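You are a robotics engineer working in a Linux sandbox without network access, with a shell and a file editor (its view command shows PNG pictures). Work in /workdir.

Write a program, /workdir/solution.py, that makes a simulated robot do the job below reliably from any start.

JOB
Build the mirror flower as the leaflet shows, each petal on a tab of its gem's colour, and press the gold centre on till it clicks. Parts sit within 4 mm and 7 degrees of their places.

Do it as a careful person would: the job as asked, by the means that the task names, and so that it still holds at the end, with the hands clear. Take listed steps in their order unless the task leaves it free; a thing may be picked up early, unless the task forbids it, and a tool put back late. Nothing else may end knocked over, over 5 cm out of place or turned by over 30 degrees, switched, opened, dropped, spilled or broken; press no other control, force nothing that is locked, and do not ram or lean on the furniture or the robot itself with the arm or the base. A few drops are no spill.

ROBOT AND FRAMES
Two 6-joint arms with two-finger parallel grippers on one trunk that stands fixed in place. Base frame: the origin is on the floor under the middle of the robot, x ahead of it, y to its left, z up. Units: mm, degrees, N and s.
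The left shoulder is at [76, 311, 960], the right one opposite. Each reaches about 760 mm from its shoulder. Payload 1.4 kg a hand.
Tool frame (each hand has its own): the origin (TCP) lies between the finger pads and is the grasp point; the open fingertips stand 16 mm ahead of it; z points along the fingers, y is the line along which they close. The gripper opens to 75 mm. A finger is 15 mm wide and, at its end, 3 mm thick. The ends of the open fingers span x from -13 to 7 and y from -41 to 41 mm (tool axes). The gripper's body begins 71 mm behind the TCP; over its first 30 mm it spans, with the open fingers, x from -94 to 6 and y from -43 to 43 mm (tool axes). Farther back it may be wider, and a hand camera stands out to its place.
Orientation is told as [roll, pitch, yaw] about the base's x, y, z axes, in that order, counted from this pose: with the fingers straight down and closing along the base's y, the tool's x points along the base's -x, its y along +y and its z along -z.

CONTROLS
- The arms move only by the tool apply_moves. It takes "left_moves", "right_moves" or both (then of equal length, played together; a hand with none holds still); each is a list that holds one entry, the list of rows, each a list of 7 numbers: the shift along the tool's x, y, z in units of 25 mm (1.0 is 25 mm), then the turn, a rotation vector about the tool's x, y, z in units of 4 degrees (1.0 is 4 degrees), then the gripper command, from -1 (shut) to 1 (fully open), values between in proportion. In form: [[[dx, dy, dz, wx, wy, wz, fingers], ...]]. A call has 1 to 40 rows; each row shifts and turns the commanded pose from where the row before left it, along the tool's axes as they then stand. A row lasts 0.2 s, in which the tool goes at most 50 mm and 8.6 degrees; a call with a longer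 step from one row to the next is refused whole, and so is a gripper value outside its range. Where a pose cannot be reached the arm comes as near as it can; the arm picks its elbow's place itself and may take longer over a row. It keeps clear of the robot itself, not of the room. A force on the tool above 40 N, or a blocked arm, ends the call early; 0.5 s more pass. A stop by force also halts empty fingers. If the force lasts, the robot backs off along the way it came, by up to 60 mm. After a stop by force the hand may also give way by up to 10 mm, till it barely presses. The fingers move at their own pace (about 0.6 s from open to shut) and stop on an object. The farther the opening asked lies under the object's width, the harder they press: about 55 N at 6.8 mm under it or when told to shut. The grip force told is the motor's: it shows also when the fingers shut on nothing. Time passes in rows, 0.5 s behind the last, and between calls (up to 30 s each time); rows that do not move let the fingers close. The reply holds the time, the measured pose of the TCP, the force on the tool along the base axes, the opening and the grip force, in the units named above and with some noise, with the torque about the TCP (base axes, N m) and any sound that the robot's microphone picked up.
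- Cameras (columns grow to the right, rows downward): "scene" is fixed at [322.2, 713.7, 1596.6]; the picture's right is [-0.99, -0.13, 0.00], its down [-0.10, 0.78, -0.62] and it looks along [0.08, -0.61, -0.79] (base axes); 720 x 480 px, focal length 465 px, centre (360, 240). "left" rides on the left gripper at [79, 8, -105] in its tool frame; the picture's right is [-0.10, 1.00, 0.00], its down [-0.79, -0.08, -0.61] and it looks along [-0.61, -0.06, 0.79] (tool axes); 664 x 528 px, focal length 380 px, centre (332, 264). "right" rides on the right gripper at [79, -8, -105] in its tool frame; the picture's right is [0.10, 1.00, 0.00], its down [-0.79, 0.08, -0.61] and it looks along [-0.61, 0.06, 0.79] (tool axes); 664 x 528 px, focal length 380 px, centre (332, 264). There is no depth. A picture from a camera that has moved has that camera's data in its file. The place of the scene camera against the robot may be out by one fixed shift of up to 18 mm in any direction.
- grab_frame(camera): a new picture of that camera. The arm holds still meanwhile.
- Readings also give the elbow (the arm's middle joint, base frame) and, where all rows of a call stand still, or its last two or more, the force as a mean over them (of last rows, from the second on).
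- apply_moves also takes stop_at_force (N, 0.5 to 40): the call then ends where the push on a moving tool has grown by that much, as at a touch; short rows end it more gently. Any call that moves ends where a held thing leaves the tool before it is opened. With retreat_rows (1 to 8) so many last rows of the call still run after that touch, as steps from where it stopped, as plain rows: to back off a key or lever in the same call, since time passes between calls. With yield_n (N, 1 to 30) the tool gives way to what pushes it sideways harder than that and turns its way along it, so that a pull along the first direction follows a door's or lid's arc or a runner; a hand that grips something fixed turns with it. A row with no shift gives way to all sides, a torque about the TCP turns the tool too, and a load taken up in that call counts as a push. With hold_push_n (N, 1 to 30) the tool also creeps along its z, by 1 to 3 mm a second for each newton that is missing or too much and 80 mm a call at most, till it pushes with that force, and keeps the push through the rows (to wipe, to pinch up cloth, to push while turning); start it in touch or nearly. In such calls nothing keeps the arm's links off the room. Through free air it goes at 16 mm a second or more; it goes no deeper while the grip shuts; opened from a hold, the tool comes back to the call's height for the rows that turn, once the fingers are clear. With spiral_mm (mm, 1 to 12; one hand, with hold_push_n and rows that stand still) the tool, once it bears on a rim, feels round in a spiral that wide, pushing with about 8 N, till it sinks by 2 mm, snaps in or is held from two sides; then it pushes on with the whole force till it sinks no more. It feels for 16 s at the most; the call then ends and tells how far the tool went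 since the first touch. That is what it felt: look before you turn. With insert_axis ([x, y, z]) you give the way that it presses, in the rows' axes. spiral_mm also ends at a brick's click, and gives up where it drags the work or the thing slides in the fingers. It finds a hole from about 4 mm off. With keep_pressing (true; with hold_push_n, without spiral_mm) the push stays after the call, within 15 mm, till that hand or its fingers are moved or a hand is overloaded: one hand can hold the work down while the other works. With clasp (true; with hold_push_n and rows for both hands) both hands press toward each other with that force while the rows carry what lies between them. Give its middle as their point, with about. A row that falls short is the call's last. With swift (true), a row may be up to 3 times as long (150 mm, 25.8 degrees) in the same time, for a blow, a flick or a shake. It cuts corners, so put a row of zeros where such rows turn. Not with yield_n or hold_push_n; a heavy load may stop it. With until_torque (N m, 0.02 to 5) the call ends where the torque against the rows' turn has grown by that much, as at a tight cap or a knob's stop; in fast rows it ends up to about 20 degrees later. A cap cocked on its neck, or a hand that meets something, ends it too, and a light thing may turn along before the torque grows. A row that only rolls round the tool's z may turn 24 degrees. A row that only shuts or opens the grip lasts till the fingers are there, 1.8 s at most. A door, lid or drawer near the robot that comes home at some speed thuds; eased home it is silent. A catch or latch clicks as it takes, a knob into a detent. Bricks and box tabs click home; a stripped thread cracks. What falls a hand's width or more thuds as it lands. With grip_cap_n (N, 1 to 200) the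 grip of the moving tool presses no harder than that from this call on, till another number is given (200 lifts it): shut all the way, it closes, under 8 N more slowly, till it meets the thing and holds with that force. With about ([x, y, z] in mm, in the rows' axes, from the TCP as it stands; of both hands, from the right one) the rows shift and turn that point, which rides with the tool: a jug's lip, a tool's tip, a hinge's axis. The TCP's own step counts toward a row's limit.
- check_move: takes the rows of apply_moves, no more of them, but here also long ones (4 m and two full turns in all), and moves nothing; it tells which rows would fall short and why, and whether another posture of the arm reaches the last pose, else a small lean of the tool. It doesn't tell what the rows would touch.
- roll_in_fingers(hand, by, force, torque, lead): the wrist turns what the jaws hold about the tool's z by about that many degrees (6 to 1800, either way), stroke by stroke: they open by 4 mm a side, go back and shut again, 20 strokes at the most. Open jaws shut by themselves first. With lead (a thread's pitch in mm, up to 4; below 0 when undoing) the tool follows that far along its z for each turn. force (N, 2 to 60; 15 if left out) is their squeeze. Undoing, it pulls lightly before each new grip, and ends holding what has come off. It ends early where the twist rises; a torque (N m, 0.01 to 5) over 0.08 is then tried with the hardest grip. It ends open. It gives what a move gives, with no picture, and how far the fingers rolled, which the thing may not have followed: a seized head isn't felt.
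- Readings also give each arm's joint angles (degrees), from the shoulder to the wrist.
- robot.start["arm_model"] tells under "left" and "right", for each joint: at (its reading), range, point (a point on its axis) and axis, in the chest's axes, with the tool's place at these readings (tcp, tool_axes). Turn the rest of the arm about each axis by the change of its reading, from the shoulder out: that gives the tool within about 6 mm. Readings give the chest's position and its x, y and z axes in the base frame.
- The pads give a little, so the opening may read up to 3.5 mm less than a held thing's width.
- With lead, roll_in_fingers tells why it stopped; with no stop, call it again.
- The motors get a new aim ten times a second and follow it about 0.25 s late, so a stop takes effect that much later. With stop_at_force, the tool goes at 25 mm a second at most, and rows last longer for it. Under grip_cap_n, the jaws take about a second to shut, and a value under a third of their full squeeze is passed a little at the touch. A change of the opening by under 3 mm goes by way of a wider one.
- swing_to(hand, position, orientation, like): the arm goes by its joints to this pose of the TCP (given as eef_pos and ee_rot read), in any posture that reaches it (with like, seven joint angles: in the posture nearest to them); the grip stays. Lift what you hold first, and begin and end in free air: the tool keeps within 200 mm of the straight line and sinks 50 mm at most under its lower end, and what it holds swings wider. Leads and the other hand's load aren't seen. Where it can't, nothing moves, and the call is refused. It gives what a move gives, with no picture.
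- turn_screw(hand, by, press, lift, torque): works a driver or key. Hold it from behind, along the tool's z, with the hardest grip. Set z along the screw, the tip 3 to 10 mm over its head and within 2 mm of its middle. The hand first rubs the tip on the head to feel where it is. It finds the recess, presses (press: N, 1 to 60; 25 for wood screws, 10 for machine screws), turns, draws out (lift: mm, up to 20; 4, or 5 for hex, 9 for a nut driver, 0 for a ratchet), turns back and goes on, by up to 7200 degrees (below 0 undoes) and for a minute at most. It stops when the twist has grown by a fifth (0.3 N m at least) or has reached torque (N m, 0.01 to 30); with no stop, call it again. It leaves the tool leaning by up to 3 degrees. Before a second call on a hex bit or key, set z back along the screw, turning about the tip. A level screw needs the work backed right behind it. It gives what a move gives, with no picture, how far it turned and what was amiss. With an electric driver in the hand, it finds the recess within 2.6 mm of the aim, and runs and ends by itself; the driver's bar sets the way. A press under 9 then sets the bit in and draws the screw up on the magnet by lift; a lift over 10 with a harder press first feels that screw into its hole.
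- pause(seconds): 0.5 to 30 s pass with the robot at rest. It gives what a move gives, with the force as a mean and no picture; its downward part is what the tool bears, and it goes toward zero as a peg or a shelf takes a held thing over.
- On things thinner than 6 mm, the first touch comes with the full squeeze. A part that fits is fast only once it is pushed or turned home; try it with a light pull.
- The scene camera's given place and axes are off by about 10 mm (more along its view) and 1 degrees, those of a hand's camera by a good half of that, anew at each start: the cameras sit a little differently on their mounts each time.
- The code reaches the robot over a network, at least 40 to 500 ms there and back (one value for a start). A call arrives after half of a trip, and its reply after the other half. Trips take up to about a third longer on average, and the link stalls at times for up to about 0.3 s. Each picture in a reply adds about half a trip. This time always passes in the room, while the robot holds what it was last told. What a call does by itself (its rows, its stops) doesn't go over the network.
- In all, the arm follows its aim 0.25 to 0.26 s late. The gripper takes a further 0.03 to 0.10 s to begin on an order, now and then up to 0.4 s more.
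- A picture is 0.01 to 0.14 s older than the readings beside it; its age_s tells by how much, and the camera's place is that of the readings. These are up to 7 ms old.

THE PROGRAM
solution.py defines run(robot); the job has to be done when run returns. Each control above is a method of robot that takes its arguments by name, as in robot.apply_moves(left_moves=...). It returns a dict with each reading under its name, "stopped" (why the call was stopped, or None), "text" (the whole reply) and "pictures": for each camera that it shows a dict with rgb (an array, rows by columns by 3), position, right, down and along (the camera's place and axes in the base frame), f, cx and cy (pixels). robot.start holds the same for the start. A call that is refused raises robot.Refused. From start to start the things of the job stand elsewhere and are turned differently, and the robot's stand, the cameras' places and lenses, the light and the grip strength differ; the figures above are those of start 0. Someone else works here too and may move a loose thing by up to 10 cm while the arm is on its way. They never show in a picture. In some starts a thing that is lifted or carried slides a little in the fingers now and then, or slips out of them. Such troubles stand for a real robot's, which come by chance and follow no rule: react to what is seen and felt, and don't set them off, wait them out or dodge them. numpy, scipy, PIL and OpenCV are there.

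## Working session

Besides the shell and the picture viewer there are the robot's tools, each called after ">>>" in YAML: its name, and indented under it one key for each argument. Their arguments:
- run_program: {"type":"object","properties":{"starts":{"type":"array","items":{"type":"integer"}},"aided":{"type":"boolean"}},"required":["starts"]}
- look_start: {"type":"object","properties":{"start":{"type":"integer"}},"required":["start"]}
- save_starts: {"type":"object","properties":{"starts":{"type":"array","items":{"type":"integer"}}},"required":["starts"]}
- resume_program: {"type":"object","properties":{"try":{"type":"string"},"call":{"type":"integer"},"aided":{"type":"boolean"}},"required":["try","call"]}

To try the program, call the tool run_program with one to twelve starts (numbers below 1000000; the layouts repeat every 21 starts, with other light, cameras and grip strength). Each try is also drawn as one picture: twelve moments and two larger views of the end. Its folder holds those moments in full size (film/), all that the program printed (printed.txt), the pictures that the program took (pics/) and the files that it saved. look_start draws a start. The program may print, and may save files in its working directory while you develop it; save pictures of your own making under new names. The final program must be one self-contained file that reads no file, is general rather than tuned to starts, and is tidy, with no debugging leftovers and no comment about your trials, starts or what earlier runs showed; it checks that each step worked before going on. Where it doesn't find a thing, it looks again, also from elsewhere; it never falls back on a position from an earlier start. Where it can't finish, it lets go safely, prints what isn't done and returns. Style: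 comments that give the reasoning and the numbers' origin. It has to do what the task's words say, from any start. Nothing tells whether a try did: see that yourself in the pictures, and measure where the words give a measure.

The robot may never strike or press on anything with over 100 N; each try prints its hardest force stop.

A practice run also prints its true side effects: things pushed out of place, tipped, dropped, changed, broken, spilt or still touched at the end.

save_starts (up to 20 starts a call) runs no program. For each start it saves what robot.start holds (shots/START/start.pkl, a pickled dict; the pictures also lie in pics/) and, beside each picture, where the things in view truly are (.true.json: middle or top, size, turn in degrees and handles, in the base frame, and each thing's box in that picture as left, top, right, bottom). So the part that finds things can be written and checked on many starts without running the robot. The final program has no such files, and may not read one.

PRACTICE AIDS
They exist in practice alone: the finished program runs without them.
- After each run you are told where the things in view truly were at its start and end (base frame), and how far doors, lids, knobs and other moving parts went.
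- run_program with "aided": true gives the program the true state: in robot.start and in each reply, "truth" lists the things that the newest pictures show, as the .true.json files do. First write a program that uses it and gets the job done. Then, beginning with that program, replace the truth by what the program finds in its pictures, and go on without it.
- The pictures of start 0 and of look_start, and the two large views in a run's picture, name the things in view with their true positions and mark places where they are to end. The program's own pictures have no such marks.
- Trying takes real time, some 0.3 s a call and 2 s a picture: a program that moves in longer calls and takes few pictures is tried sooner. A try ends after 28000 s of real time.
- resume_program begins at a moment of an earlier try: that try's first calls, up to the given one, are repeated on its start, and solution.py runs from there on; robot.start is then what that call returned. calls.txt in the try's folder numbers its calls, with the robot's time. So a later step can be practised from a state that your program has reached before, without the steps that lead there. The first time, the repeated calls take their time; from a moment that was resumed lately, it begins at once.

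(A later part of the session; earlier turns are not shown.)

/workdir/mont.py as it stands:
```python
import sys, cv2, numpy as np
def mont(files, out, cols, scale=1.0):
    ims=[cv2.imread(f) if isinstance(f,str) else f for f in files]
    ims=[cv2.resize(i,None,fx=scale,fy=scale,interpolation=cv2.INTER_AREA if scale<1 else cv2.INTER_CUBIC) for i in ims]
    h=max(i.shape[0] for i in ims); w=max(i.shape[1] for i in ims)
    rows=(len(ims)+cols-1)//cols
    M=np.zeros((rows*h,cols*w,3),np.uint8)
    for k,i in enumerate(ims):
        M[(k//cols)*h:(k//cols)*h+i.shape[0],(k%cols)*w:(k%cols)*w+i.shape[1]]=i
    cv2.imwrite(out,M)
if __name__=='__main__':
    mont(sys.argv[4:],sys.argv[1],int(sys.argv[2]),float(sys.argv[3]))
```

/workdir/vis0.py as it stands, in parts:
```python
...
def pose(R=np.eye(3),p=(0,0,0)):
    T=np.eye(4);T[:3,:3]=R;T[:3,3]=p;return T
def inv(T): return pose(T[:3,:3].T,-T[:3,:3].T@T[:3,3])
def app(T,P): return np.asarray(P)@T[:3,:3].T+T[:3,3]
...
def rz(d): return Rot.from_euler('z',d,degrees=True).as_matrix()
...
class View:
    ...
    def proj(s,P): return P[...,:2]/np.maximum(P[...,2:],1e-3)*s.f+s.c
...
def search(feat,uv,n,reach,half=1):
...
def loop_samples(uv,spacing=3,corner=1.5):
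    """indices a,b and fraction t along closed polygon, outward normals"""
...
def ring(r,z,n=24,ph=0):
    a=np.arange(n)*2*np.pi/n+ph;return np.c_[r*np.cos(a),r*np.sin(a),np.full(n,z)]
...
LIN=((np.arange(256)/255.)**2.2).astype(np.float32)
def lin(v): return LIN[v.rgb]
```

View /workdir/v/a.png

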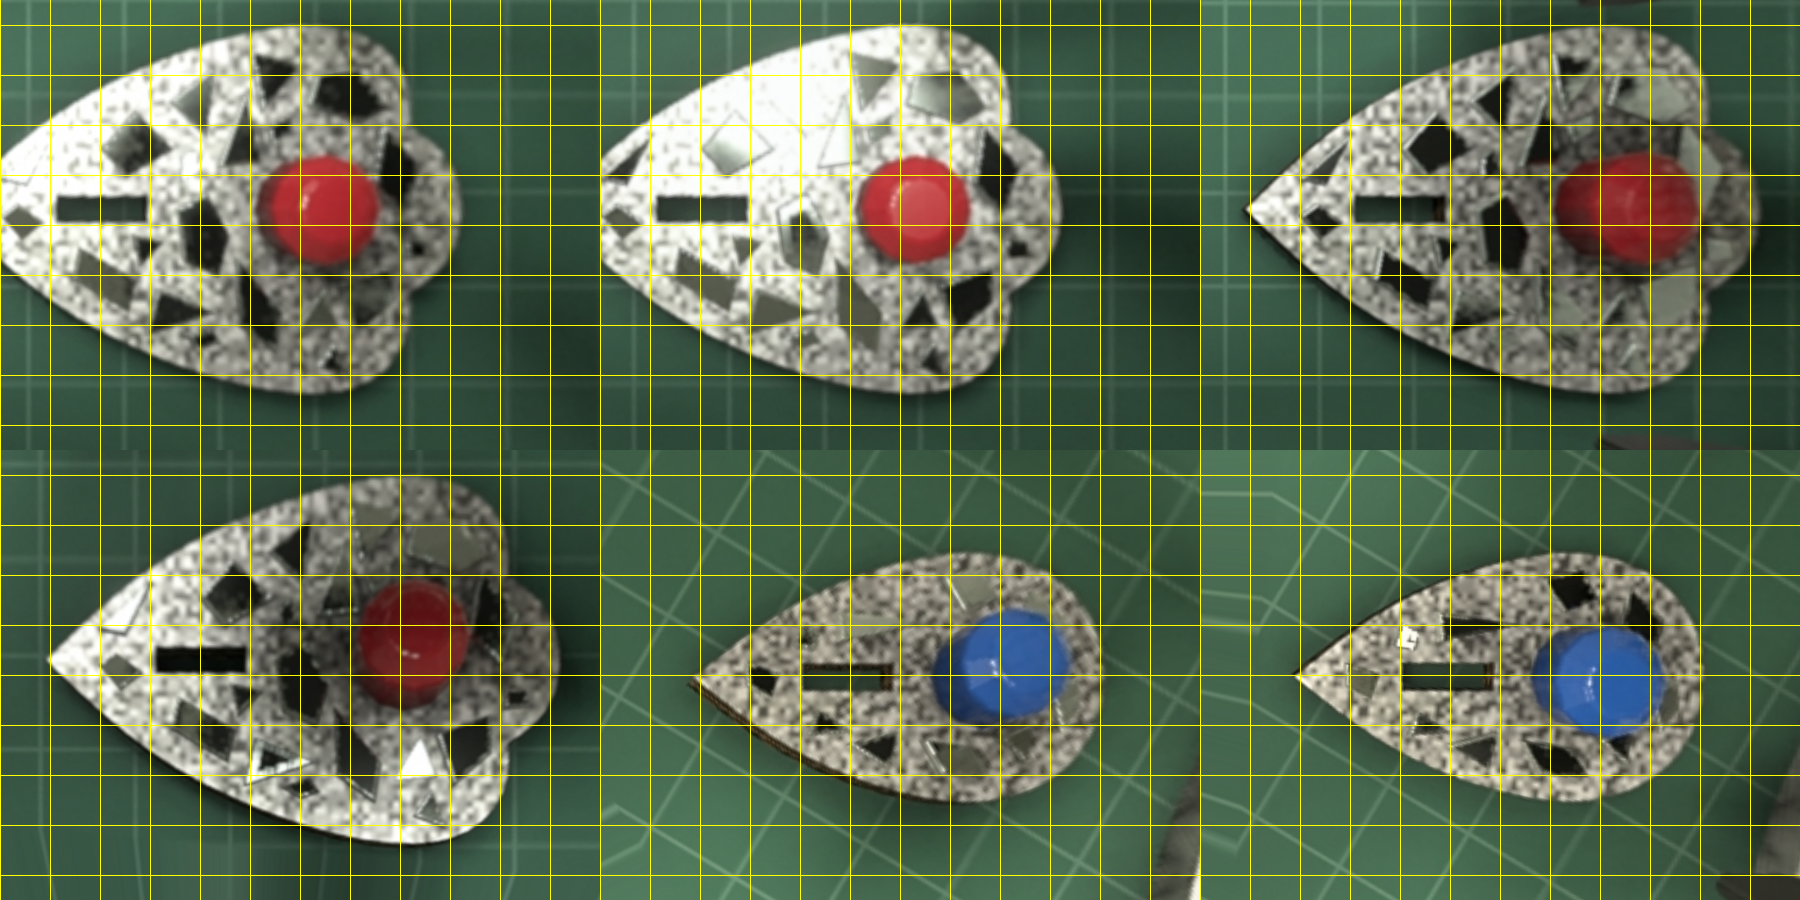

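```bash
cd /workdir; cat > ba_petal.py <<'E'
from vis0 import *
from scipy.optimize import least_squares
from mont import mont
import sys
np.set_printoptions(precision=2,suppress=True,linewidth=200)
L=pickle.load(open('runs/004_start0/log.pkl','rb'));C=pickle.load(open('gridfit.pkl','rb'))
mx={s:np.max([l['o']['pictures'][s]['rgb'].max(2) for l in L if s in l['o']['pictures']],0) for s in['left','right']}
kind=sys.argv[1]
if kind=='L':
    half=np.array([[14,0],[20,5.3],[28,11.6],[36,17.2],[44,22.3],[52,26.8],[60,30.6],[68,33.6],[76,35.8],[82,36.7],[87,37],[92,36.3],[96.5,34.7],[100.3,32],[103.3,28.6],[105.3,24.7],[106.3,20.5],[106.3,16.5],[110,14.3],[113.2,11.3],[115.4,7.8],[116.6,4],[117,0]],float);corner=[17]
    g=np.array([45,18.6,5.6,6,83.5,10,16.5,20,6.5,0,0,0.]);mid=65.5
    views={19:(380-17.8+17.8+19.7*-1,283,-90),21:(380-19.7,283,-90),23:(380,283,-90),67:(380,283,-90),69:(380,283,-90)};off=(.6,-3.2)
else:
    half=np.array([[14,0],[20,4.4],[28,9.6],[36,14.2],[44,18.2],[52,21.4],[58,23.2],[64,24.6],[69,25],[73.5,24.8],[78,23.8],[82,22],[86,19.4],[89.5,16.2],[92.4,12.5],[94.5,8.5],[95.8,4.3],[96.2,0]],float);corner=[]
    g=np.array([45,18.6,5.6,6,71.5,10,16.5,20,6.5,0,0,0.]);mid=55.3
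    views={73:(436,-193,-31),75:(436,-193,-31),77:(436-19.7,-193-19.8,-31)};off=(0,0)
d=np.gradient(half,axis=0);nr=d[:,::-1]*[-1,1];nr/=np.linalg.norm(nr,axis=1)[:,None];nr[0]=[-1,0];nr[-1]=[1,0]
def model(g,h):
    H=half+nr*h[:,None];O=np.r_[H,(H*[1,-1])[-2:0:-1]]
    S=np.array([[g[0]+a*g[1]/2,b*g[2]/2] for a,b in((-1,-1),(1,-1),(1,1),(-1,1))])
    G=np.r_[ring(g[5],g[3],12,g[9]),ring(g[5],g[6],12,g[9]),ring(g[8],g[7],12,g[9])]+[g[4],0,0]
    return [np.c_[O,np.full(len(O),g[3])],np.c_[S,np.full(4,g[3])],G]
ids=list(views);V=[View(L[i]['o']['pictures'][L[i]['side']]) for i in ids]
T0=[inv(C[i])@pose(rz(views[i][2]+90),[*views[i][:2],748])@pose(p=[off[0]-mid,off[1],0]) for i in ids]
h=np.zeros(len(half));xs=np.zeros((len(V),3))
PT=lambda j,x:T0[j]@pose(rz(x[0]),[x[1],x[2],0])
for it,reach in enumerate([8,6,4,3,2,2,2,2]):
    obs=[];M=model(g,h)
    for j,v in enumerate(V):
        T=PT(j,xs[j]);im=lin(v);fm=cv2.dilate((mx[L[ids[j]]['side']]<90).astype(np.uint8),np.ones((9,9)))
        grey=2*im.min(2)-im.max(2);col=im@np.float32([1,-.5,-.5] if kind=='L' else[-.5,-.5,1])
        gm=np.zeros_like(fm);cv2.fillPoly(gm,[np.int32(cv2.convexHull(np.float32(v.proj(app(T,M[2])))))],1);gm=cv2.dilate(gm,np.ones((7,7)))
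        for bi,X in enumerate(M):
            uv=v.proj(app(T,X));hh=cv2.convexHull(np.float32(uv),returnPoints=False)[:,0] if bi==2 else np.arange(len(X))
            a,b,t,n=loop_samples(uv[hh],2);a=hh[a];b=hh[b]
            if bi==1:n=-n
            p=v.proj(app(T,X[a]+(X[b]-X[a])*t[:,None]));ok=(p>4).all(1)&(p<[v.w-5,v.h-5]).all(1);q=np.clip(p,0,[v.w-1,v.h-1]).astype(int)
            ok&=fm[q[:,1],q[:,0]]==0
            if bi<2: ok&=gm[q[:,1],q[:,0]]==0
            if not ok.any():continue
            a,b,t,n,p=a[ok],b[ok],t[ok],n[ok],p[ok];d,s=search(col if bi==2 else grey,p,n,reach);ok=s>.01
            obs.append((j,bi,a[ok],b[ok],t[ok],n[ok],(p+n*d[:,None])[ok]))
    ng,nh=len(g),len(h)
    def res(x):
        gg=x[:ng].copy();gg[0]=45;M=model(gg,x[ng:ng+nh]);TT=[PT(j,x[ng+nh+3*j:][:3]) for j in range(len(V))]
        return np.concatenate([((V[j].proj(app(TT[j],M[bi][a]+(M[bi][b]-M[bi][a])*t[:,None]))-p)*n).sum(1)+gg[10+(bi==2)] for j,bi,a,b,t,n,p in obs]+[(x[:ng]-g)*(30 if it<2 else 1),(x[ng:ng+nh]-h)*(30 if it<2 else 1),x[10:12]*3])
    r=least_squares(res,np.r_[g,h,xs.ravel()],loss='cauchy',f_scale=max(reach/5,.5),x_scale='jac',max_nfev=25)
    g,h,xs=r.x[:ng],r.x[ng:ng+nh],r.x[ng+nh:].reshape(-1,3)
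    print(reach,len(r.fun),np.median(abs(r.fun)),g)
print(np.round(half+nr*h[:,None],1).tolist());print(xs)
ims=[]
for j,v in enumerate(V):
    T=PT(j,xs[j]);im=cv2.resize(v.rgb[...,::-1],None,fx=3,fy=3,interpolation=cv2.INTER_CUBIC)
    for bi,X in enumerate(model(g,h)):
        uv=np.float32(v.proj(app(T,X))*3+1)
        cv2.polylines(im,[np.int32((cv2.convexHull(uv) if bi==2 else uv)*16)],True,(0,255,255),1,cv2.LINE_AA,4)
    c=np.int32(v.proj(app(T,[mid,0,6]))*3).clip(360,None);ims.append(im[c[1]-360:c[1]+360,c[0]-330:c[0]+330])
mont(ims[-3:],f'v/{kind}.png',3)
E
python3 ba_petal.py L | tail -9; python3 ba_petal.py S | tail -6; python3 mont.py v/a.png 1 0.8 v/L.png v/S.png
```

```text
2 1806 0.11194605757855473 [45.   18.65  5.74  5.75 85.74 10.33 16.33 19.95  5.84 -0.01  0.1   0.02]
2 1801 0.11209001182601025 [45.   18.66  5.74  5.76 85.73 10.35 16.32 19.95  5.86 -0.    0.1   0.01]
2 1799 0.11254874776576129 [45.   18.65  5.74  5.78 85.73 10.35 16.32 19.93  5.87 -0.    0.1   0.02]
[[14.3, 0.0], [19.9, 5.4], [27.5, 12.3], [35.2, 18.4], [43.4, 23.4], [51.6, 27.5], [59.9, 30.9], [68.0, 33.6], [76.1, 35.5], [82.0, 36.4], [87.0, 36.7], [92.0, 36.3], [96.7, 35.1], [100.9, 32.7], [103.9, 29.0], [106.1, 25.0], [106.6, 20.5], [106.5, 16.6], [110.0, 14.2], [113.2, 11.3], [115.3, 7.7], [116.4, 4.0], [116.8, 0.0]]
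[[-0.01 -0.02  0.08]
 [-0.03  0.01  0.09]
 [-0.01  0.02  0.09]
 [-0.    0.05  0.06]
 [-0.03  0.02  0.13]]
2 897 0.1548855477235383 [45.   18.39  5.78  6.45 71.67 10.19 16.77 20.27  6.08 -0.    0.15  0.03]
2 896 0.15405029146037613 [45.   18.38  5.79  6.43 71.67 10.19 16.77 20.29  6.06 -0.    0.16  0.02]
[[14.5, 0.0], [20.0, 4.4], [27.7, 10.1], [35.6, 15.0], [43.7, 18.8], [51.9, 21.7], [58.0, 23.3], [64.0, 24.4], [69.0, 24.8], [73.4, 24.3], [77.9, 23.6], [82.0, 22.0], [86.2, 19.7], [89.8, 16.5], [92.7, 12.7], [94.7, 8.6], [95.3, 4.2], [96.1, 0.0]]
[[ 0.07 -0.34  0.54]
 [ 0.12 -0.19  0.24]
 [ 0.03 -0.63  0.9 ]]
```

View /workdir/v/a.png

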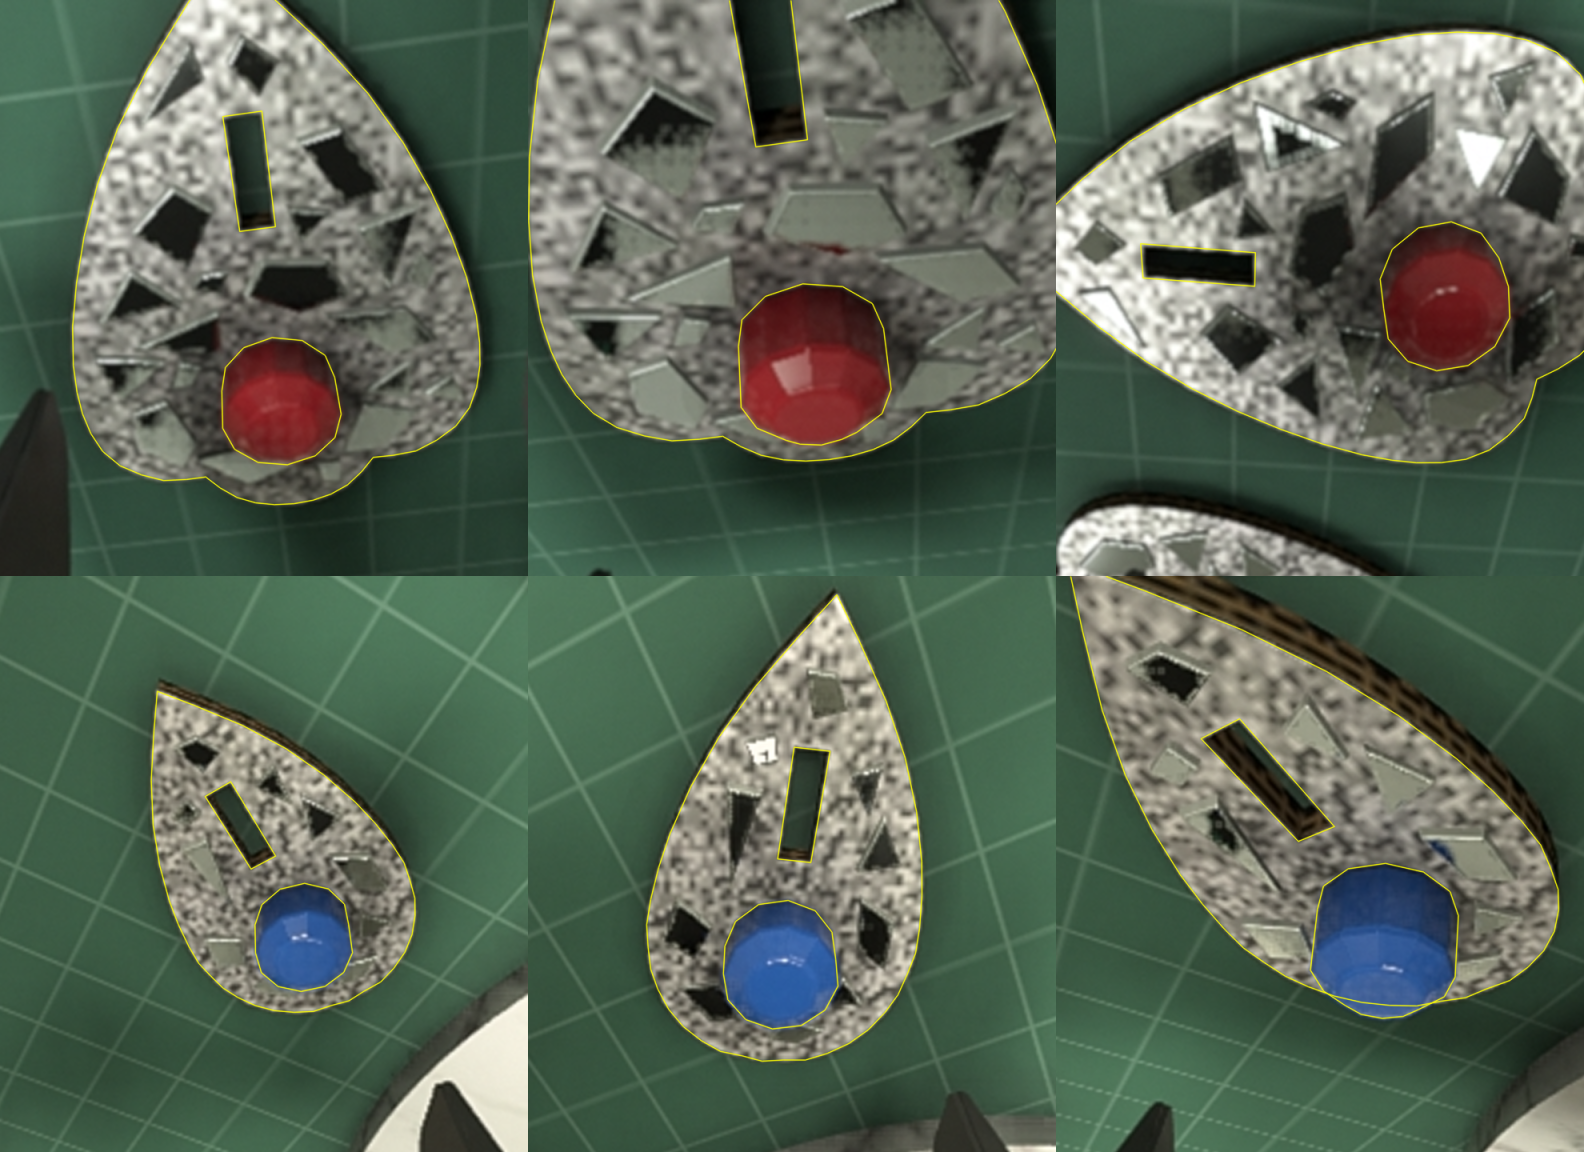

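```bash
cd /workdir; cat > arm0.py <<'E'
import numpy as np, cv2, pickle, time
from scipy.spatial.transform import Rotation as Rot
def pose(R=np.eye(3),p=(0,0,0)):
    T=np.eye(4);T[:3,:3]=R;T[:3,3]=p;return T
def inv(T): return pose(T[:3,:3].T,-T[:3,:3].T@T[:3,3])
def rx(d): c,s=np.cos(np.radians(d)),np.sin(np.radians(d));return np.array([[1,0,0],[0,c,-s],[0,s,c]])
def ry(d): c,s=np.cos(np.radians(d)),np.sin(np.radians(d));return np.array([[c,0,s],[0,1,0],[-s,0,c]])
def rz(d): c,s=np.cos(np.radians(d)),np.sin(np.radians(d));return np.array([[c,-s,0],[s,c,0],[0,0,1]])
R0=np.diag([-1.,1,-1])
def tool(psi,th): return rz(psi)@ry(-th)@R0
def read_pose(o,side):
    r=o[side+'_ee_rot'];return pose(rz(r[2])@ry(r[1])@rx(r[0])@R0,o[side+'_eef_pos'])
def fk(s,q):
    return (pose(rz(-s*q[0]),[60,300*s,960])@pose(ry(q[1]),[20,0,0])@pose(ry(q[2]),[0,0,264])@pose(ry(q[3]),[-60,0,245])
        @pose(rx(-s*(q[4]-90)),[0,0,74])@pose(rz(-s*q[5]))@pose(p=[44,0,166.3]))
def ik(s,T):
    R,p=T[:3,:3],T[:3,3]
    W=p-44*R[:,0]-166.3*R[:,2]-[60,300*s,960]
    az=np.arctan2(W[1],W[0]); e=np.array([np.cos(az),np.sin(az),0]); n=np.array([-e[1],e[0],0])
    z=R[:,2]; pit=np.arctan2(z@e,z[2])%(2*np.pi)
    a=e*np.cos(pit)-np.array([0,0,np.sin(pit)])
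    r,h=W@e-74*np.sin(pit)-20,W[2]-74*np.cos(pit)
    L1,L2,off=264,np.hypot(245,60),np.arctan2(60,245)
    c=(r*r+h*h-L1*L1-L2*L2)/(2*L1*L2)
    if abs(c)>1: return None
    b=np.arccos(c); q2=np.arctan2(r,h)-np.arctan2(L2*np.sin(b),L1+L2*np.cos(b)); q3=b+off; q4=pit-q2-q3
    return np.degrees([-s*az,q2,q3,q4,np.pi/2+s*np.arcsin(z@n),s*np.arctan2(R[:,1]@a,R[:,0]@a)])
LOG=[]
class Arm:
    def __init__(a,robot,side):
        a.robot=robot;a.side=side;a.s=1 if side=='left' else -1;a.g=1.
        a.note(robot.start);a.qc=a.q.copy()
    def note(a,o): a.o=o;a.T=read_pose(o,a.side);a.q=ik(a.s,a.T)
    def play(a,qs,tag='',**kw):
        rows=[];T=fk(a.s,a.qc)
        for q in qs:
            Tn=fk(a.s,q);d=inv(T)@Tn;T=Tn
            rows.append([float(x) for x in(*d[:3,3]/25,*Rot.from_matrix(d[:3,:3]).as_rotvec(degrees=True)/4,a.g)])
        o=a.robot.apply_moves(**{a.side+'_moves':[rows]},**kw);a.qc=np.array(qs[-1]);a.note(o)
        LOG.append(dict(tag=tag,side=a.side,qc=a.qc.copy(),q=a.q.copy(),o=o))
        if o['stopped'] or 'reach' in o['text']: print(tag,o['stopped'],[x for x in o['text'].split('\n') if 'reach' in x])
    def to(a,q,tag='',still=4):
        n=int(np.ceil(max(np.abs(q-a.qc).sum()/7,np.abs(q-a.qc).max()/3.5,1)))
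        qs=list(np.linspace(a.qc,q,n+1)[1:])+[q]*still
        for i in range(0,len(qs),40): a.play(qs[i:i+40],tag)
    def pic(a,tag='',cam=None):
        o=a.robot.grab_frame(camera=cam or a.side)
        LOG.append(dict(tag=tag,side=a.side,qc=a.qc.copy(),q=a.q.copy(),o=o,pic=o['pictures'][cam or a.side],cam=cam or a.side));return o
def save(): pickle.dump(LOG,open('log.pkl','wb'))
E
python3 -c "
from arm0 import *
q=np.array([20,30,80,40,70,50.])
print(ik(1,fk(1,q)),ik(-1,fk(-1,q)))"
cat > ex3.py <<'E'
def run(robot):
    L=Arm(robot,'left');R=Arm(robot,'right')
    D={469:(467,0),475:(517,50),410:(467,-100)}[int(robot.start['left_eef_pos'][1])]
    D=np.array([*D,0.])
    rng=np.random.default_rng(1)
    for A in (L,R):
        A.to(ik(A.s,pose(tool(0,0),[260,A.s*450,960])))
    for A in (L,R):
        home=A.qc.copy()
        v=D[:2]-[60,300*A.s];az=np.degrees(np.arctan2(v[1],v[0]));e=rz(az)[:,0]
        q0=ik(A.s,pose(tool(az,20),D-e*(max(np.hypot(*v)-520,0)+20)+[0,0,850]))
        A.to(q0);A.pic('c')
        amp=np.array([1.3,3.3,2.6,2.4,2,2])
        if A is L:
          for x in list(np.linspace(0,1,7)[1:])+list(np.linspace(1,-1,17)[1:])+list(np.linspace(-1,1,17)[1:]):
            A.to(q0+amp*x,'stair',still=2);A.pic('stair')
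        k=0
        while k<16:
            dl=rng.uniform(-110,110);th=rng.uniform(-5,35)
            p=D+[rng.uniform(-90,90),rng.uniform(-90,90),rng.uniform(835,890)]
            T=pose(tool(az+dl,th),p);q=ik(A.s,T)
            if q is None or q[2]<32 or abs(q[5])>110 or abs(q[3])>80: continue
            c=(inv(T)@[*D[:2],758,1])[:3]-[79,0,-105];a=np.degrees(np.arctan2(c[0],c[2]))+37
            if not(-3<a<25) or abs(c[1])/np.linalg.norm(c)>.4: continue
            A.to(ik(A.s,pose(tool(az+(dl+last)/2 if k else az,15),D-e*(max(np.hypot(*v)-480,0)+20)+[0,0,880])),still=0) if k and abs(dl-last)>80 else None
            A.to(q,'c');A.pic('c');k+=1;last=dl
        A.to(q0);A.to(home)
    save()
E
cat arm0.py ex3.py > solution.py
```

```text
[20. 30. 80. 40. 70. 50.] [20. 30. 80. 40. 70. 50.]
```

>>> run_program:
  starts: [0,5,15]
  aided: true

```text
start 0: the program ran to its end; ended at 306 s after 160 calls; force stops 0; side effects: none; picture: runs/005_start0/film.png
truly, at the start (base frame, mm): large flower petal middle [502.0, 441.0, 755.0], turned -79.0 degrees; large flower petal middle [380.0, 283.0, 758.0], turned -90.0 degrees; large flower petal middle [369.0, 194.0, 758.0], turned 90.0 degrees; large flower petal middle [341.0, 447.0, 754.0], turned 93.0 degrees; large flower petal middle [562.0, 205.0, 758.0], turned -16.0 degrees; small flower petal middle [329.0, -187.0, 758.0], turned 98.0 degrees; small flower petal middle [436.0, -193.0, 758.0], turned -31.0 degrees; small flower petal middle [408.0, -383.0, 758.0], turned -45.0 degrees; small flower petal middle [306.0, -313.0, 758.0], turned -23.0 degrees; small flower petal middle [617.0, -384.0, 758.0], turned 42.0 degrees; gold flower centre middle [565.0, -245.0, 755.0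], turned -50.0 degrees
truly, at the end (base frame, mm): large flower petal middle [502.0, 441.0, 755.0], turned -79.0 degrees; large flower petal middle [369.0, 194.0, 758.0], turned 90.0 degrees; large flower petal middle [341.0, 447.0, 754.0], turned 93.0 degrees; large flower petal middle [562.0, 205.0, 758.0], turned -16.0 degrees; small flower petal middle [329.0, -187.0, 758.0], turned 98.0 degrees; small flower petal middle [436.0, -193.0, 758.0], turned -31.0 degrees; small flower petal middle [408.0, -383.0, 758.0], turned -45.0 degrees; small flower petal middle [306.0, -313.0, 758.0], turned -23.0 degrees; small flower petal middle [617.0, -384.0, 758.0], turned 42.0 degrees; gold flower centre middle [565.0, -245.0, 755.0], turned -50.0 degrees

start 5: the program ran to its end; ended at 280 s after 154 calls; force stops 0; side effects: none; picture: runs/005_start5/film.png
truly, at the start (base frame, mm): large flower petal middle [454.0, 454.0, 758.0], turned -14.0 degrees; large flower petal middle [431.0, 333.0, 758.0], turned -90.0 degrees; large flower petal middle [419.0, 244.0, 758.0], turned 90.0 degrees; large flower petal middle [637.0, 470.0, 758.0], turned -144.0 degrees; large flower petal middle [586.0, 272.0, 758.0], turned -96.0 degrees; small flower petal middle [443.0, -222.0, 758.0], turned -82.0 degrees; small flower petal middle [681.0, -287.0, 756.0], turned -79.0 degrees; small flower petal middle [469.0, -308.0, 758.0], turned 94.0 degrees; small flower petal middle [628.0, -145.0, 758.0], turned 75.0 degrees; small flower petal middle [565.0, -233.0, 758.0], turned -90.0 degrees; gold flower centre middle [416.0, -388.0, 752.0], turned 63.0 degrees
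truly, at the end (base frame, mm): large flower petal middle [454.0, 454.0, 758.0], turned -14.0 degrees; large flower petal middle [419.0, 244.0, 758.0], turned 90.0 degrees; large flower petal middle [637.0, 470.0, 758.0], turned -144.0 degrees; large flower petal middle [586.0, 272.0, 758.0], turned -96.0 degrees; small flower petal middle [443.0, -222.0, 758.0], turned -82.0 degrees; small flower petal middle [681.0, -287.0, 756.0], turned -79.0 degrees; small flower petal middle [469.0, -308.0, 758.0], turned 94.0 degrees; small flower petal middle [628.0, -145.0, 758.0], turned 75.0 degrees; small flower petal middle [565.0, -233.0, 758.0], turned -90.0 degrees; gold flower centre middle [416.0, -388.0, 752.0], turned 63.0 degrees

start 15: the program ran to its end; ended at 307 s after 161 calls; force stops 0; side effects: none; picture: runs/005_start15/film.png
truly, at the start (base frame, mm): large flower petal middle [485.0, 293.0, 758.0], turned 4.0 degrees; large flower petal middle [381.0, 183.0, 758.0], turned -90.0 degrees; large flower petal middle [369.0, 94.0, 758.0], turned 90.0 degrees; large flower petal middle [618.0, 301.0, 758.0], turned 116.0 degrees; large flower petal middle [531.0, 150.0, 758.0], turned -124.0 degrees; small flower petal middle [495.0, -331.0, 758.0], turned 3.0 degrees; small flower petal middle [379.0, -417.0, 758.0], turned -127.0 degrees; small flower petal middle [388.0, -527.0, 757.0], turned 157.0 degrees; small flower petal middle [623.0, -477.0, 758.0], turned 123.0 degrees; small flower petal middle [645.0, -370.0, 754.0], turned 129.0 degrees; gold flower centre middle [322.0, -312.0, 755.0], turned 28.0 degrees; marble disc middle [467.0, -100.0, 765.0], turned -90.0 degrees; green project board middle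 [455.0, -100.0, 748.0], turned -90.0 degrees
truly, at the end (base frame, mm): large flower petal middle [485.0, 293.0, 758.0], turned 4.0 degrees; large flower petal middle [381.0, 183.0, 758.0], turned -90.0 degrees; large flower petal middle [369.0, 94.0, 758.0], turned 90.0 degrees; large flower petal middle [618.0, 301.0, 758.0], turned 116.0 degrees; large flower petal middle [531.0, 150.0, 758.0], turned -124.0 degrees; small flower petal middle [495.0, -331.0, 758.0], turned 3.0 degrees; small flower petal middle [379.0, -417.0, 758.0], turned -127.0 degrees; small flower petal middle [388.0, -527.0, 757.0], turned 157.0 degrees; small flower petal middle [623.0, -477.0, 758.0], turned 123.0 degrees; small flower petal middle [645.0, -370.0, 754.0], turned 129.0 degrees; gold flower centre middle [322.0, -312.0, 755.0], turned 28.0 degrees; green project board middle [455.0, -100.0, 748.0], turned -90.0 degrees
```

```bash
cd /workdir; python3 - <<'E'
import pickle,numpy as np
np.set_printoptions(precision=2,suppress=True,linewidth=200)
for s in[0,5]:
  L=pickle.load(open(f'runs/005_start{s}/log.pkl','rb'))
  S=[l for l in L if l['tag']=='stair' and 'pic' not in l]
  q0=(S[5]['qc']+S[21]['qc'])/2
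  print(q0)
  for l in S[::1 if s==0 else 3]: print(l['qc']-q0,l['q']-q0,l['q']-l['qc'])
for s in [0,5,15]:
  L=pickle.load(open(f'runs/005_start{s}/log.pkl','rb'))
  for side in['left','right']:
    C=[l for l in L if l['tag']=='c' and 'pic' in l and l['side']==side]
    E=np.array([l['q']-l['qc'] for l in C]);
    print(s,side,'neg',np.array([np.median(e[e<0]) for e in E.T]),'pos',np.array([np.median(e[e>0]) for e in E.T]),'max',E.min(0),E.max(0))
E
```

```text
[36.39 43.07 74.92 42.01 90.   -0.  ]
[0.22 0.55 0.43 0.4  0.33 0.33] [-0.09 -1.36  1.22  0.64 -0.03 -0.66] [-0.31 -1.91  0.78  0.24 -0.37 -0.99]
[0.43 1.1  0.87 0.8  0.67 0.67] [ 0.02 -0.44  1.14  0.71  0.1   0.01] [-0.41 -1.54  0.27 -0.09 -0.56 -0.65]
[0.65 1.65 1.3  1.2  1.   1.  ] [0.29 0.21 1.15 0.74 0.09 0.27] [-0.36 -1.44 -0.15 -0.46 -0.91 -0.73]
[0.87 2.2  1.73 1.6  1.33 1.33] [0.42 0.66 1.17 0.77 0.41 0.68] [-0.45 -1.54 -0.56 -0.83 -0.92 -0.66]
[1.08 2.75 2.17 2.   1.67 1.67] [0.49 1.12 1.36 0.92 0.42 0.75] [-0.6  -1.63 -0.81 -1.08 -1.24 -0.92]
[1.3 3.3 2.6 2.4 2.  2. ] [0.79 1.66 2.02 1.24 1.06 1.33] [-0.51 -1.64 -0.58 -1.16 -0.94 -0.67]
[1.14 2.89 2.28 2.1  1.75 1.75] [0.79 1.66 2.06 1.3  1.08 1.43] [-0.35 -1.23 -0.21 -0.8  -0.67 -0.32]
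[0.98 2.48 1.95 1.8  1.5  1.5 ] [0.78 1.67 2.02 1.33 1.08 1.42] [-0.2  -0.8   0.07 -0.47 -0.42 -0.08]
[0.81 2.06 1.62 1.5  1.25 1.25] [0.74 1.7  1.87 1.45 1.07 1.39] [-0.07 -0.36  0.25 -0.05 -0.18  0.14]
[0.65 1.65 1.3  1.2  1.   1.  ] [0.67 1.66 1.91 1.36 1.08 1.41] [0.02 0.01 0.61 0.16 0.08 0.41]
[0.49 1.24 0.97 0.9  0.75 0.75] [0.54 1.61 1.58 1.33 0.98 1.38] [0.05 0.37 0.61 0.43 0.23 0.63]
[0.33 0.83 0.65 0.6  0.5  0.5 ] [0.5  1.56 1.06 1.3  0.99 1.34] [0.18 0.73 0.41 0.7  0.49 0.84]
[0.16 0.41 0.33 0.3  0.25 0.25] [0.44 1.53 0.93 1.35 0.96 0.9 ] [0.28 1.12 0.61 1.05 0.71 0.65]
[0. 0. 0. 0. 0. 0.] [0.39 1.49 0.92 0.91 0.95 0.85] [0.39 1.49 0.92 0.91 0.95 0.85]
[-0.16 -0.41 -0.33 -0.3  -0.25 -0.25] [0.23 1.39 0.87 0.55 0.73 0.41] [0.39 1.8  1.19 0.85 0.98 0.66]
[-0.33 -0.83 -0.65 -0.6  -0.5  -0.5 ] [0.15 1.46 0.52 0.33 0.64 0.43] [0.48 2.29 1.17 0.93 1.14 0.93]
[-0.49 -1.24 -0.97 -0.9  -0.75 -0.75] [-0.01  0.88  0.23 -0.2   0.29 -0.02] [0.47 2.12 1.2  0.7  1.04 0.73]
[-0.65 -1.65 -1.3  -1.2  -1.   -1.  ] [-0.18  0.89 -0.4  -0.19  0.07 -0.08] [0.47 2.54 0.9  1.01 1.07 0.92]
[-0.81 -2.06 -1.62 -1.5  -1.25 -1.25] [-0.29  0.55 -0.73 -0.32 -0.21 -0.56] [0.52 2.61 0.9  1.18 1.04 0.69]
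[-0.98 -2.48 -1.95 -1.8  -1.5  -1.5 ] [-0.5   0.02 -0.96 -0.66 -0.42 -0.56] [0.48 2.49 0.99 1.14 1.08 0.94]
[-1.14 -2.89 -2.28 -2.1  -1.75 -1.75] [-0.57 -0.5  -1.6  -1.2  -0.52 -0.98] [0.57 2.39 0.67 0.9  1.23 0.77]
[-1.3 -3.3 -2.6 -2.4 -2.  -2. ] [-0.86 -0.94 -1.6  -1.44 -1.   -1.34] [0.44 2.36 1.   0.96 1.   0.66]
[-1.14 -2.89 -2.28 -2.1  -1.75 -1.75] [-0.86 -0.91 -1.68 -1.39 -1.   -1.34] [0.28 1.97 0.6  0.71 0.75 0.41]
[-0.98 -2.48 -1.95 -1.8  -1.5  -1.5 ] [-0.83 -0.91 -1.71 -1.37 -0.99 -1.32] [0.14 1.56 0.24 0.43 0.51 0.18]
[-0.81 -2.06 -1.62 -1.5  -1.25 -1.25] [-0.75 -0.85 -1.76 -1.37 -0.89 -1.33] [ 0.06  1.21 -0.14  0.13  0.36 -0.08]
[-0.65 -1.65 -1.3  -1.2  -1.   -1.  ] [-0.75 -0.88 -1.66 -1.44 -0.99 -1.33] [-0.1   0.77 -0.36 -0.24  0.01 -0.33]
[-0.49 -1.24 -0.97 -0.9  -0.75 -0.75] [-0.6  -0.86 -1.63 -1.4  -0.87 -1.29] [-0.11  0.38 -0.65 -0.5  -0.12 -0.54]
[-0.33 -0.83 -0.65 -0.6  -0.5  -0.5 ] [-0.53 -0.92 -0.88 -1.49 -0.83 -1.23] [-0.2  -0.09 -0.23 -0.89 -0.33 -0.73]
[-0.16 -0.41 -0.33 -0.3  -0.25 -0.25] [-0.5  -0.87 -0.87 -1.35 -0.75 -0.83] [-0.33 -0.45 -0.55 -1.05 -0.5  -0.58]
[0. 0. 0. 0. 0. 0.] [-0.46 -0.78 -0.97 -0.63 -0.77 -0.89] [-0.46 -0.78 -0.97 -0.63 -0.77 -0.89]
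[0.16 0.41 0.33 0.3  0.25 0.25] [-0.39 -0.68 -0.7  -0.62 -0.71 -0.27] [-0.55 -1.09 -1.03 -0.92 -0.96 -0.52]
[0.33 0.83 0.65 0.6  0.5  0.5 ] [-0.04 -0.76 -0.21 -0.53 -0.29 -0.23] [-0.36 -1.59 -0.86 -1.13 -0.79 -0.73]
[0.49 1.24 0.97 0.9  0.75 0.75] [ 0.02 -0.3   0.55 -0.15 -0.16  0.11] [-0.47 -1.54 -0.42 -1.05 -0.91 -0.64]
[0.65 1.65 1.3  1.2  1.   1.  ] [ 0.12 -0.01  0.46  0.24 -0.13  0.2 ] [-0.53 -1.66 -0.84 -0.96 -1.13 -0.8 ]
[0.81 2.06 1.62 1.5  1.25 1.25] [0.39 0.95 0.5  0.86 0.44 0.74] [-0.43 -1.12 -1.12 -0.64 -0.81 -0.51]
[0.98 2.48 1.95 1.8  1.5  1.5 ] [0.55 0.92 1.16 0.83 0.65 0.81] [-0.42 -1.55 -0.79 -0.97 -0.85 -0.69]
[1.14 2.89 2.28 2.1  1.75 1.75] [0.6  1.31 1.21 1.19 0.75 0.86] [-0.54 -1.58 -1.07 -0.91 -1.   -0.89]
[1.3 3.3 2.6 2.4 2.  2. ] [0.8  1.69 1.64 1.49 1.09 1.45] [-0.5  -1.61 -0.96 -0.91 -0.91 -0.55]
[28.68 46.66 68.62 44.73 90.    0.  ]
[0.22 0.55 0.43 0.4  0.33 0.33] [-0.07 -1.35  1.06  1.18  0.34 -0.46] [-0.29 -1.9   0.63  0.78  0.01 -0.79]
[0.87 2.2  1.73 1.6  1.33 1.33] [0.35 0.93 1.1  1.28 0.48 0.6 ] [-0.52 -1.27 -0.63 -0.32 -0.85 -0.73]
[1.14 2.89 2.28 2.1  1.75 1.75] [0.71 2.01 1.56 1.36 1.04 1.25] [-0.42 -0.88 -0.72 -0.74 -0.71 -0.5 ]
[0.65 1.65 1.3  1.2  1.   1.  ] [0.56 1.94 1.52 1.35 0.9  1.1 ] [-0.09  0.29  0.22  0.15 -0.1   0.1 ]
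[0.16 0.41 0.33 0.3  0.25 0.25] [0.35 1.85 1.35 1.41 0.87 1.  ] [0.19 1.44 1.03 1.11 0.62 0.75]
[-0.32 -0.83 -0.65 -0.6  -0.5  -0.5 ] [ 0.24  1.38 -0.09  0.71  0.6   0.3 ] [0.56 2.2  0.56 1.31 1.1  0.8 ]
[-0.81 -2.06 -1.62 -1.5  -1.25 -1.25] [-0.25  0.04 -0.49 -0.25 -0.14 -0.63] [0.56 2.11 1.13 1.25 1.11 0.62]
[-1.3 -3.3 -2.6 -2.4 -2.  -2. ] [-0.7  -0.87 -1.76 -0.86 -0.89 -1.12] [0.6  2.43 0.84 1.54 1.11 0.88]
[-0.81 -2.06 -1.62 -1.5  -1.25 -1.25] [-0.63 -0.98 -1.65 -1.26 -0.77 -1.05] [ 0.18  1.08 -0.03  0.24  0.48  0.2 ]
[-0.32 -0.83 -0.65 -0.6  -0.5  -0.5 ] [-0.43 -0.88 -1.1  -1.22 -0.75 -1.06] [-0.11 -0.05 -0.45 -0.62 -0.25 -0.56]
[0.16 0.41 0.33 0.3  0.25 0.25] [-0.28 -0.72 -0.34 -1.04 -0.53 -0.56] [-0.44 -1.13 -0.66 -1.34 -0.78 -0.81]
[0.65 1.65 1.3  1.2  1.   1.  ] [ 0.03  0.09  0.72 -0.21 -0.03  0.2 ] [-0.62 -1.56 -0.58 -1.41 -1.03 -0.8 ]
[1.14 2.89 2.28 2.1  1.75 1.75] [0.47 1.36 1.26 0.89 0.67 0.91] [-0.66 -1.53 -1.01 -1.21 -1.08 -0.84]
0 left neg [-0.21 -1.24 -1.34 -0.69 -0.91 -0.71] pos [0.53 2.19 0.84 1.05 1.19 0.82] max [-0.39 -1.5  -2.   -1.17 -1.01 -0.81] [0.59 2.75 1.36 1.91 1.44 0.98]
0 right neg [-0.4  -1.65 -0.8  -1.43 -0.94 -0.8 ] pos [0.35 2.12 1.25 1.25 0.84 0.78] max [-0.56 -2.06 -1.13 -1.92 -1.23 -0.95] [0.46 2.38 1.97 1.57 0.99 0.91]
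5 left neg [-0.43 -1.59 -0.99 -1.32 -0.99 -0.58] pos [0.54 2.01 1.3  1.42 0.91 0.8 ] max [-0.57 -1.64 -1.35 -1.71 -1.21 -0.8 ] [0.59 2.36 1.69 1.87 1.13 1.09]
5 right neg [-0.34 -1.65 -0.56 -1.35 -1.09 -0.76] pos [0.37 2.11 1.24 1.38 1.14 0.8 ] max [-0.43 -1.94 -1.25 -1.76 -1.39 -1.03] [0.53 2.33 1.75 2.04 1.3  0.99]
15 left neg [-0.34 -1.55 -0.44 -1.08 -0.79 -0.67] pos [0.4  1.85 1.49 0.68 1.05 0.86] max [-0.45 -2.12 -0.68 -1.29 -0.93 -0.78] [0.55 2.1  2.55 1.02 1.38 1.03]
15 right neg [-0.36 -1.22 -0.96 -1.13 -1.31 -0.81] pos [0.31 1.95 0.95 1.36 1.19 0.89] max [-0.47 -1.53 -1.38 -1.36 -1.5  -1.15] [0.55 2.29 1.32 1.63 1.28 1.15]
```

```bash
cd /workdir; cat > wb.py <<'E'
import pickle,numpy as np,cv2
from vis0 import LIN
np.set_printoptions(precision=2,suppress=True,linewidth=200)
for s in range(20):
    d=pickle.load(open(f'shots/{s}/start.pkl','rb'));out=[]
    for c in['left','right','scene']:
        rgb=d['pictures'][c]['rgb'];im=cv2.blur(LIN[rgb],(3,3))
        g=(im[...,1]>1.7*im[...,0])&(im[...,1]>.95*im[...,2])&(im[...,1]>.04)&(im[...,1]<.45)&(im[...,0]<.2)
        m=np.median(im[g]/im[g][:,1:2],0)
        w=im/(m/[.36,1,.52]);
        out.append(f"{g.sum():6d} {m[[0,2]]} G{np.median(im[g][:,1]):.2f}")
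    print(s,*out,sep=' | ')
L=pickle.load(open('runs/004_start0/log.pkl','rb'))
for i in [13,73]:
  im=LIN[L[i]['o']['pictures'][L[i]['side']]['rgb']]
  for name,(x,y) in ({'marble':(200,120),'mat':(20,260),'red':(272,85),'blue':(385,203),'peg':(292,180),'wood':(600,260)} if i==13 else {'petal':(345,165),'mat':(200,100),'blue':(376,175),'marble':(480,220),'gold':(180,240),'wood':(100,300)}).items():
    m=im[y-3:y+4,x-3:x+4].reshape(-1,3).mean(0);print(i,name,m,m/m[1])
E
python3 wb.py
```

```text
0 |  36943 [0.39 0.61] G0.18 |  38637 [0.42 0.55] G0.20 |  21207 [0.4  0.62] G0.15
1 |  96633 [0.23 0.88] G0.19 | 111902 [0.41 0.61] G0.15 |  12409 [0.38 0.66] G0.19
2 |  40847 [0.39 0.66] G0.21 |  37463 [0.36 0.67] G0.16 |  16980 [0.42 0.63] G0.12
3 | 112172 [0.45 0.66] G0.12 |  43338 [0.4  0.72] G0.26 |  18419 [0.4  0.75] G0.16
4 |  21119 [0.4  0.67] G0.24 |  29486 [0.36 0.74] G0.27 |  30531 [0.4  0.68] G0.19
5 |  30060 [0.44 0.56] G0.14 |  30722 [0.41 0.58] G0.13 |  17547 [0.49 0.55] G0.11
6 |  69461 [0.36 0.74] G0.18 |  26975 [0.38 0.72] G0.14 |   5904 [0.39 0.74] G0.17
7 |  28991 [0.41 0.66] G0.12 |  29758 [0.42 0.66] G0.19 |  21717 [0.43 0.67] G0.13
8 |  40259 [0.33 0.76] G0.12 | 106533 [0.4  0.72] G0.14 |  25741 [0.4  0.77] G0.14
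9 | 106433 [0.43 0.68] G0.17 |  40253 [0.42 0.66] G0.22 |   9923 [0.44 0.66] G0.13
10 |  27667 [0.41 0.64] G0.18 |  29374 [0.4  0.67] G0.20 |  30535 [0.39 0.71] G0.13
11 |  36803 [0.45 0.67] G0.20 |  40718 [0.43 0.71] G0.27 |   9778 [0.39 0.73] G0.20
12 |  35483 [0.49 0.63] G0.13 |  37031 [0.41 0.7 ] G0.26 |  25707 [0.41 0.72] G0.10
13 | 101978 [0.39 0.66] G0.14 |  41707 [0.38 0.62] G0.15 |   7152 [0.44 0.65] G0.17
14 |  19256 [0.4  0.68] G0.21 |  20068 [0.43 0.67] G0.28 |  26989 [0.37 0.67] G0.17
15 |  37169 [0.42 0.57] G0.16 | 117648 [0.46 0.55] G0.22 |  27993 [0.35 0.66] G0.31
16 |  41435 [0.38 0.69] G0.20 |  38686 [0.42 0.63] G0.23 |  22626 [0.45 0.65] G0.23
17 | 106152 [0.45 0.57] G0.19 |  92325 [0.43 0.59] G0.14 |  24943 [0.4 0.6] G0.20
18 |  38541 [0.39 0.65] G0.21 |  36868 [0.38 0.61] G0.17 |  13267 [0.4  0.66] G0.18
19 |  40978 [0.37 0.65] G0.12 |  40661 [0.37 0.67] G0.14 |   4687 [0.4  0.65] G0.09
13 marble [0.02 0.04 0.09] [0.52 1.   2.58]
13 mat [0.07 0.17 0.11] [0.41 1.   0.62]
13 red [0.13 0.02 0.02] [7.4  1.   1.12]
13 blue [0.01 0.02 0.06] [0.47 1.   2.76]
13 peg [0.08 0.06 0.02] [1.44 1.   0.44]
13 wood [0.76 0.55 0.24] [1.4  1.   0.44]
73 petal [0.2  0.19 0.16] [1.06 1.   0.81]
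73 mat [0.04 0.11 0.06] [0.4  1.   0.54]
73 blue [0.12 0.2  0.42] [0.6  1.   2.11]
73 marble [0.93 0.89 0.77] [1.04 1.   0.86]
73 gold [0.22 0.13 0.01] [1.73 1.   0.11]
73 wood [0.74 0.52 0.22] [1.4  1.   0.42]
```

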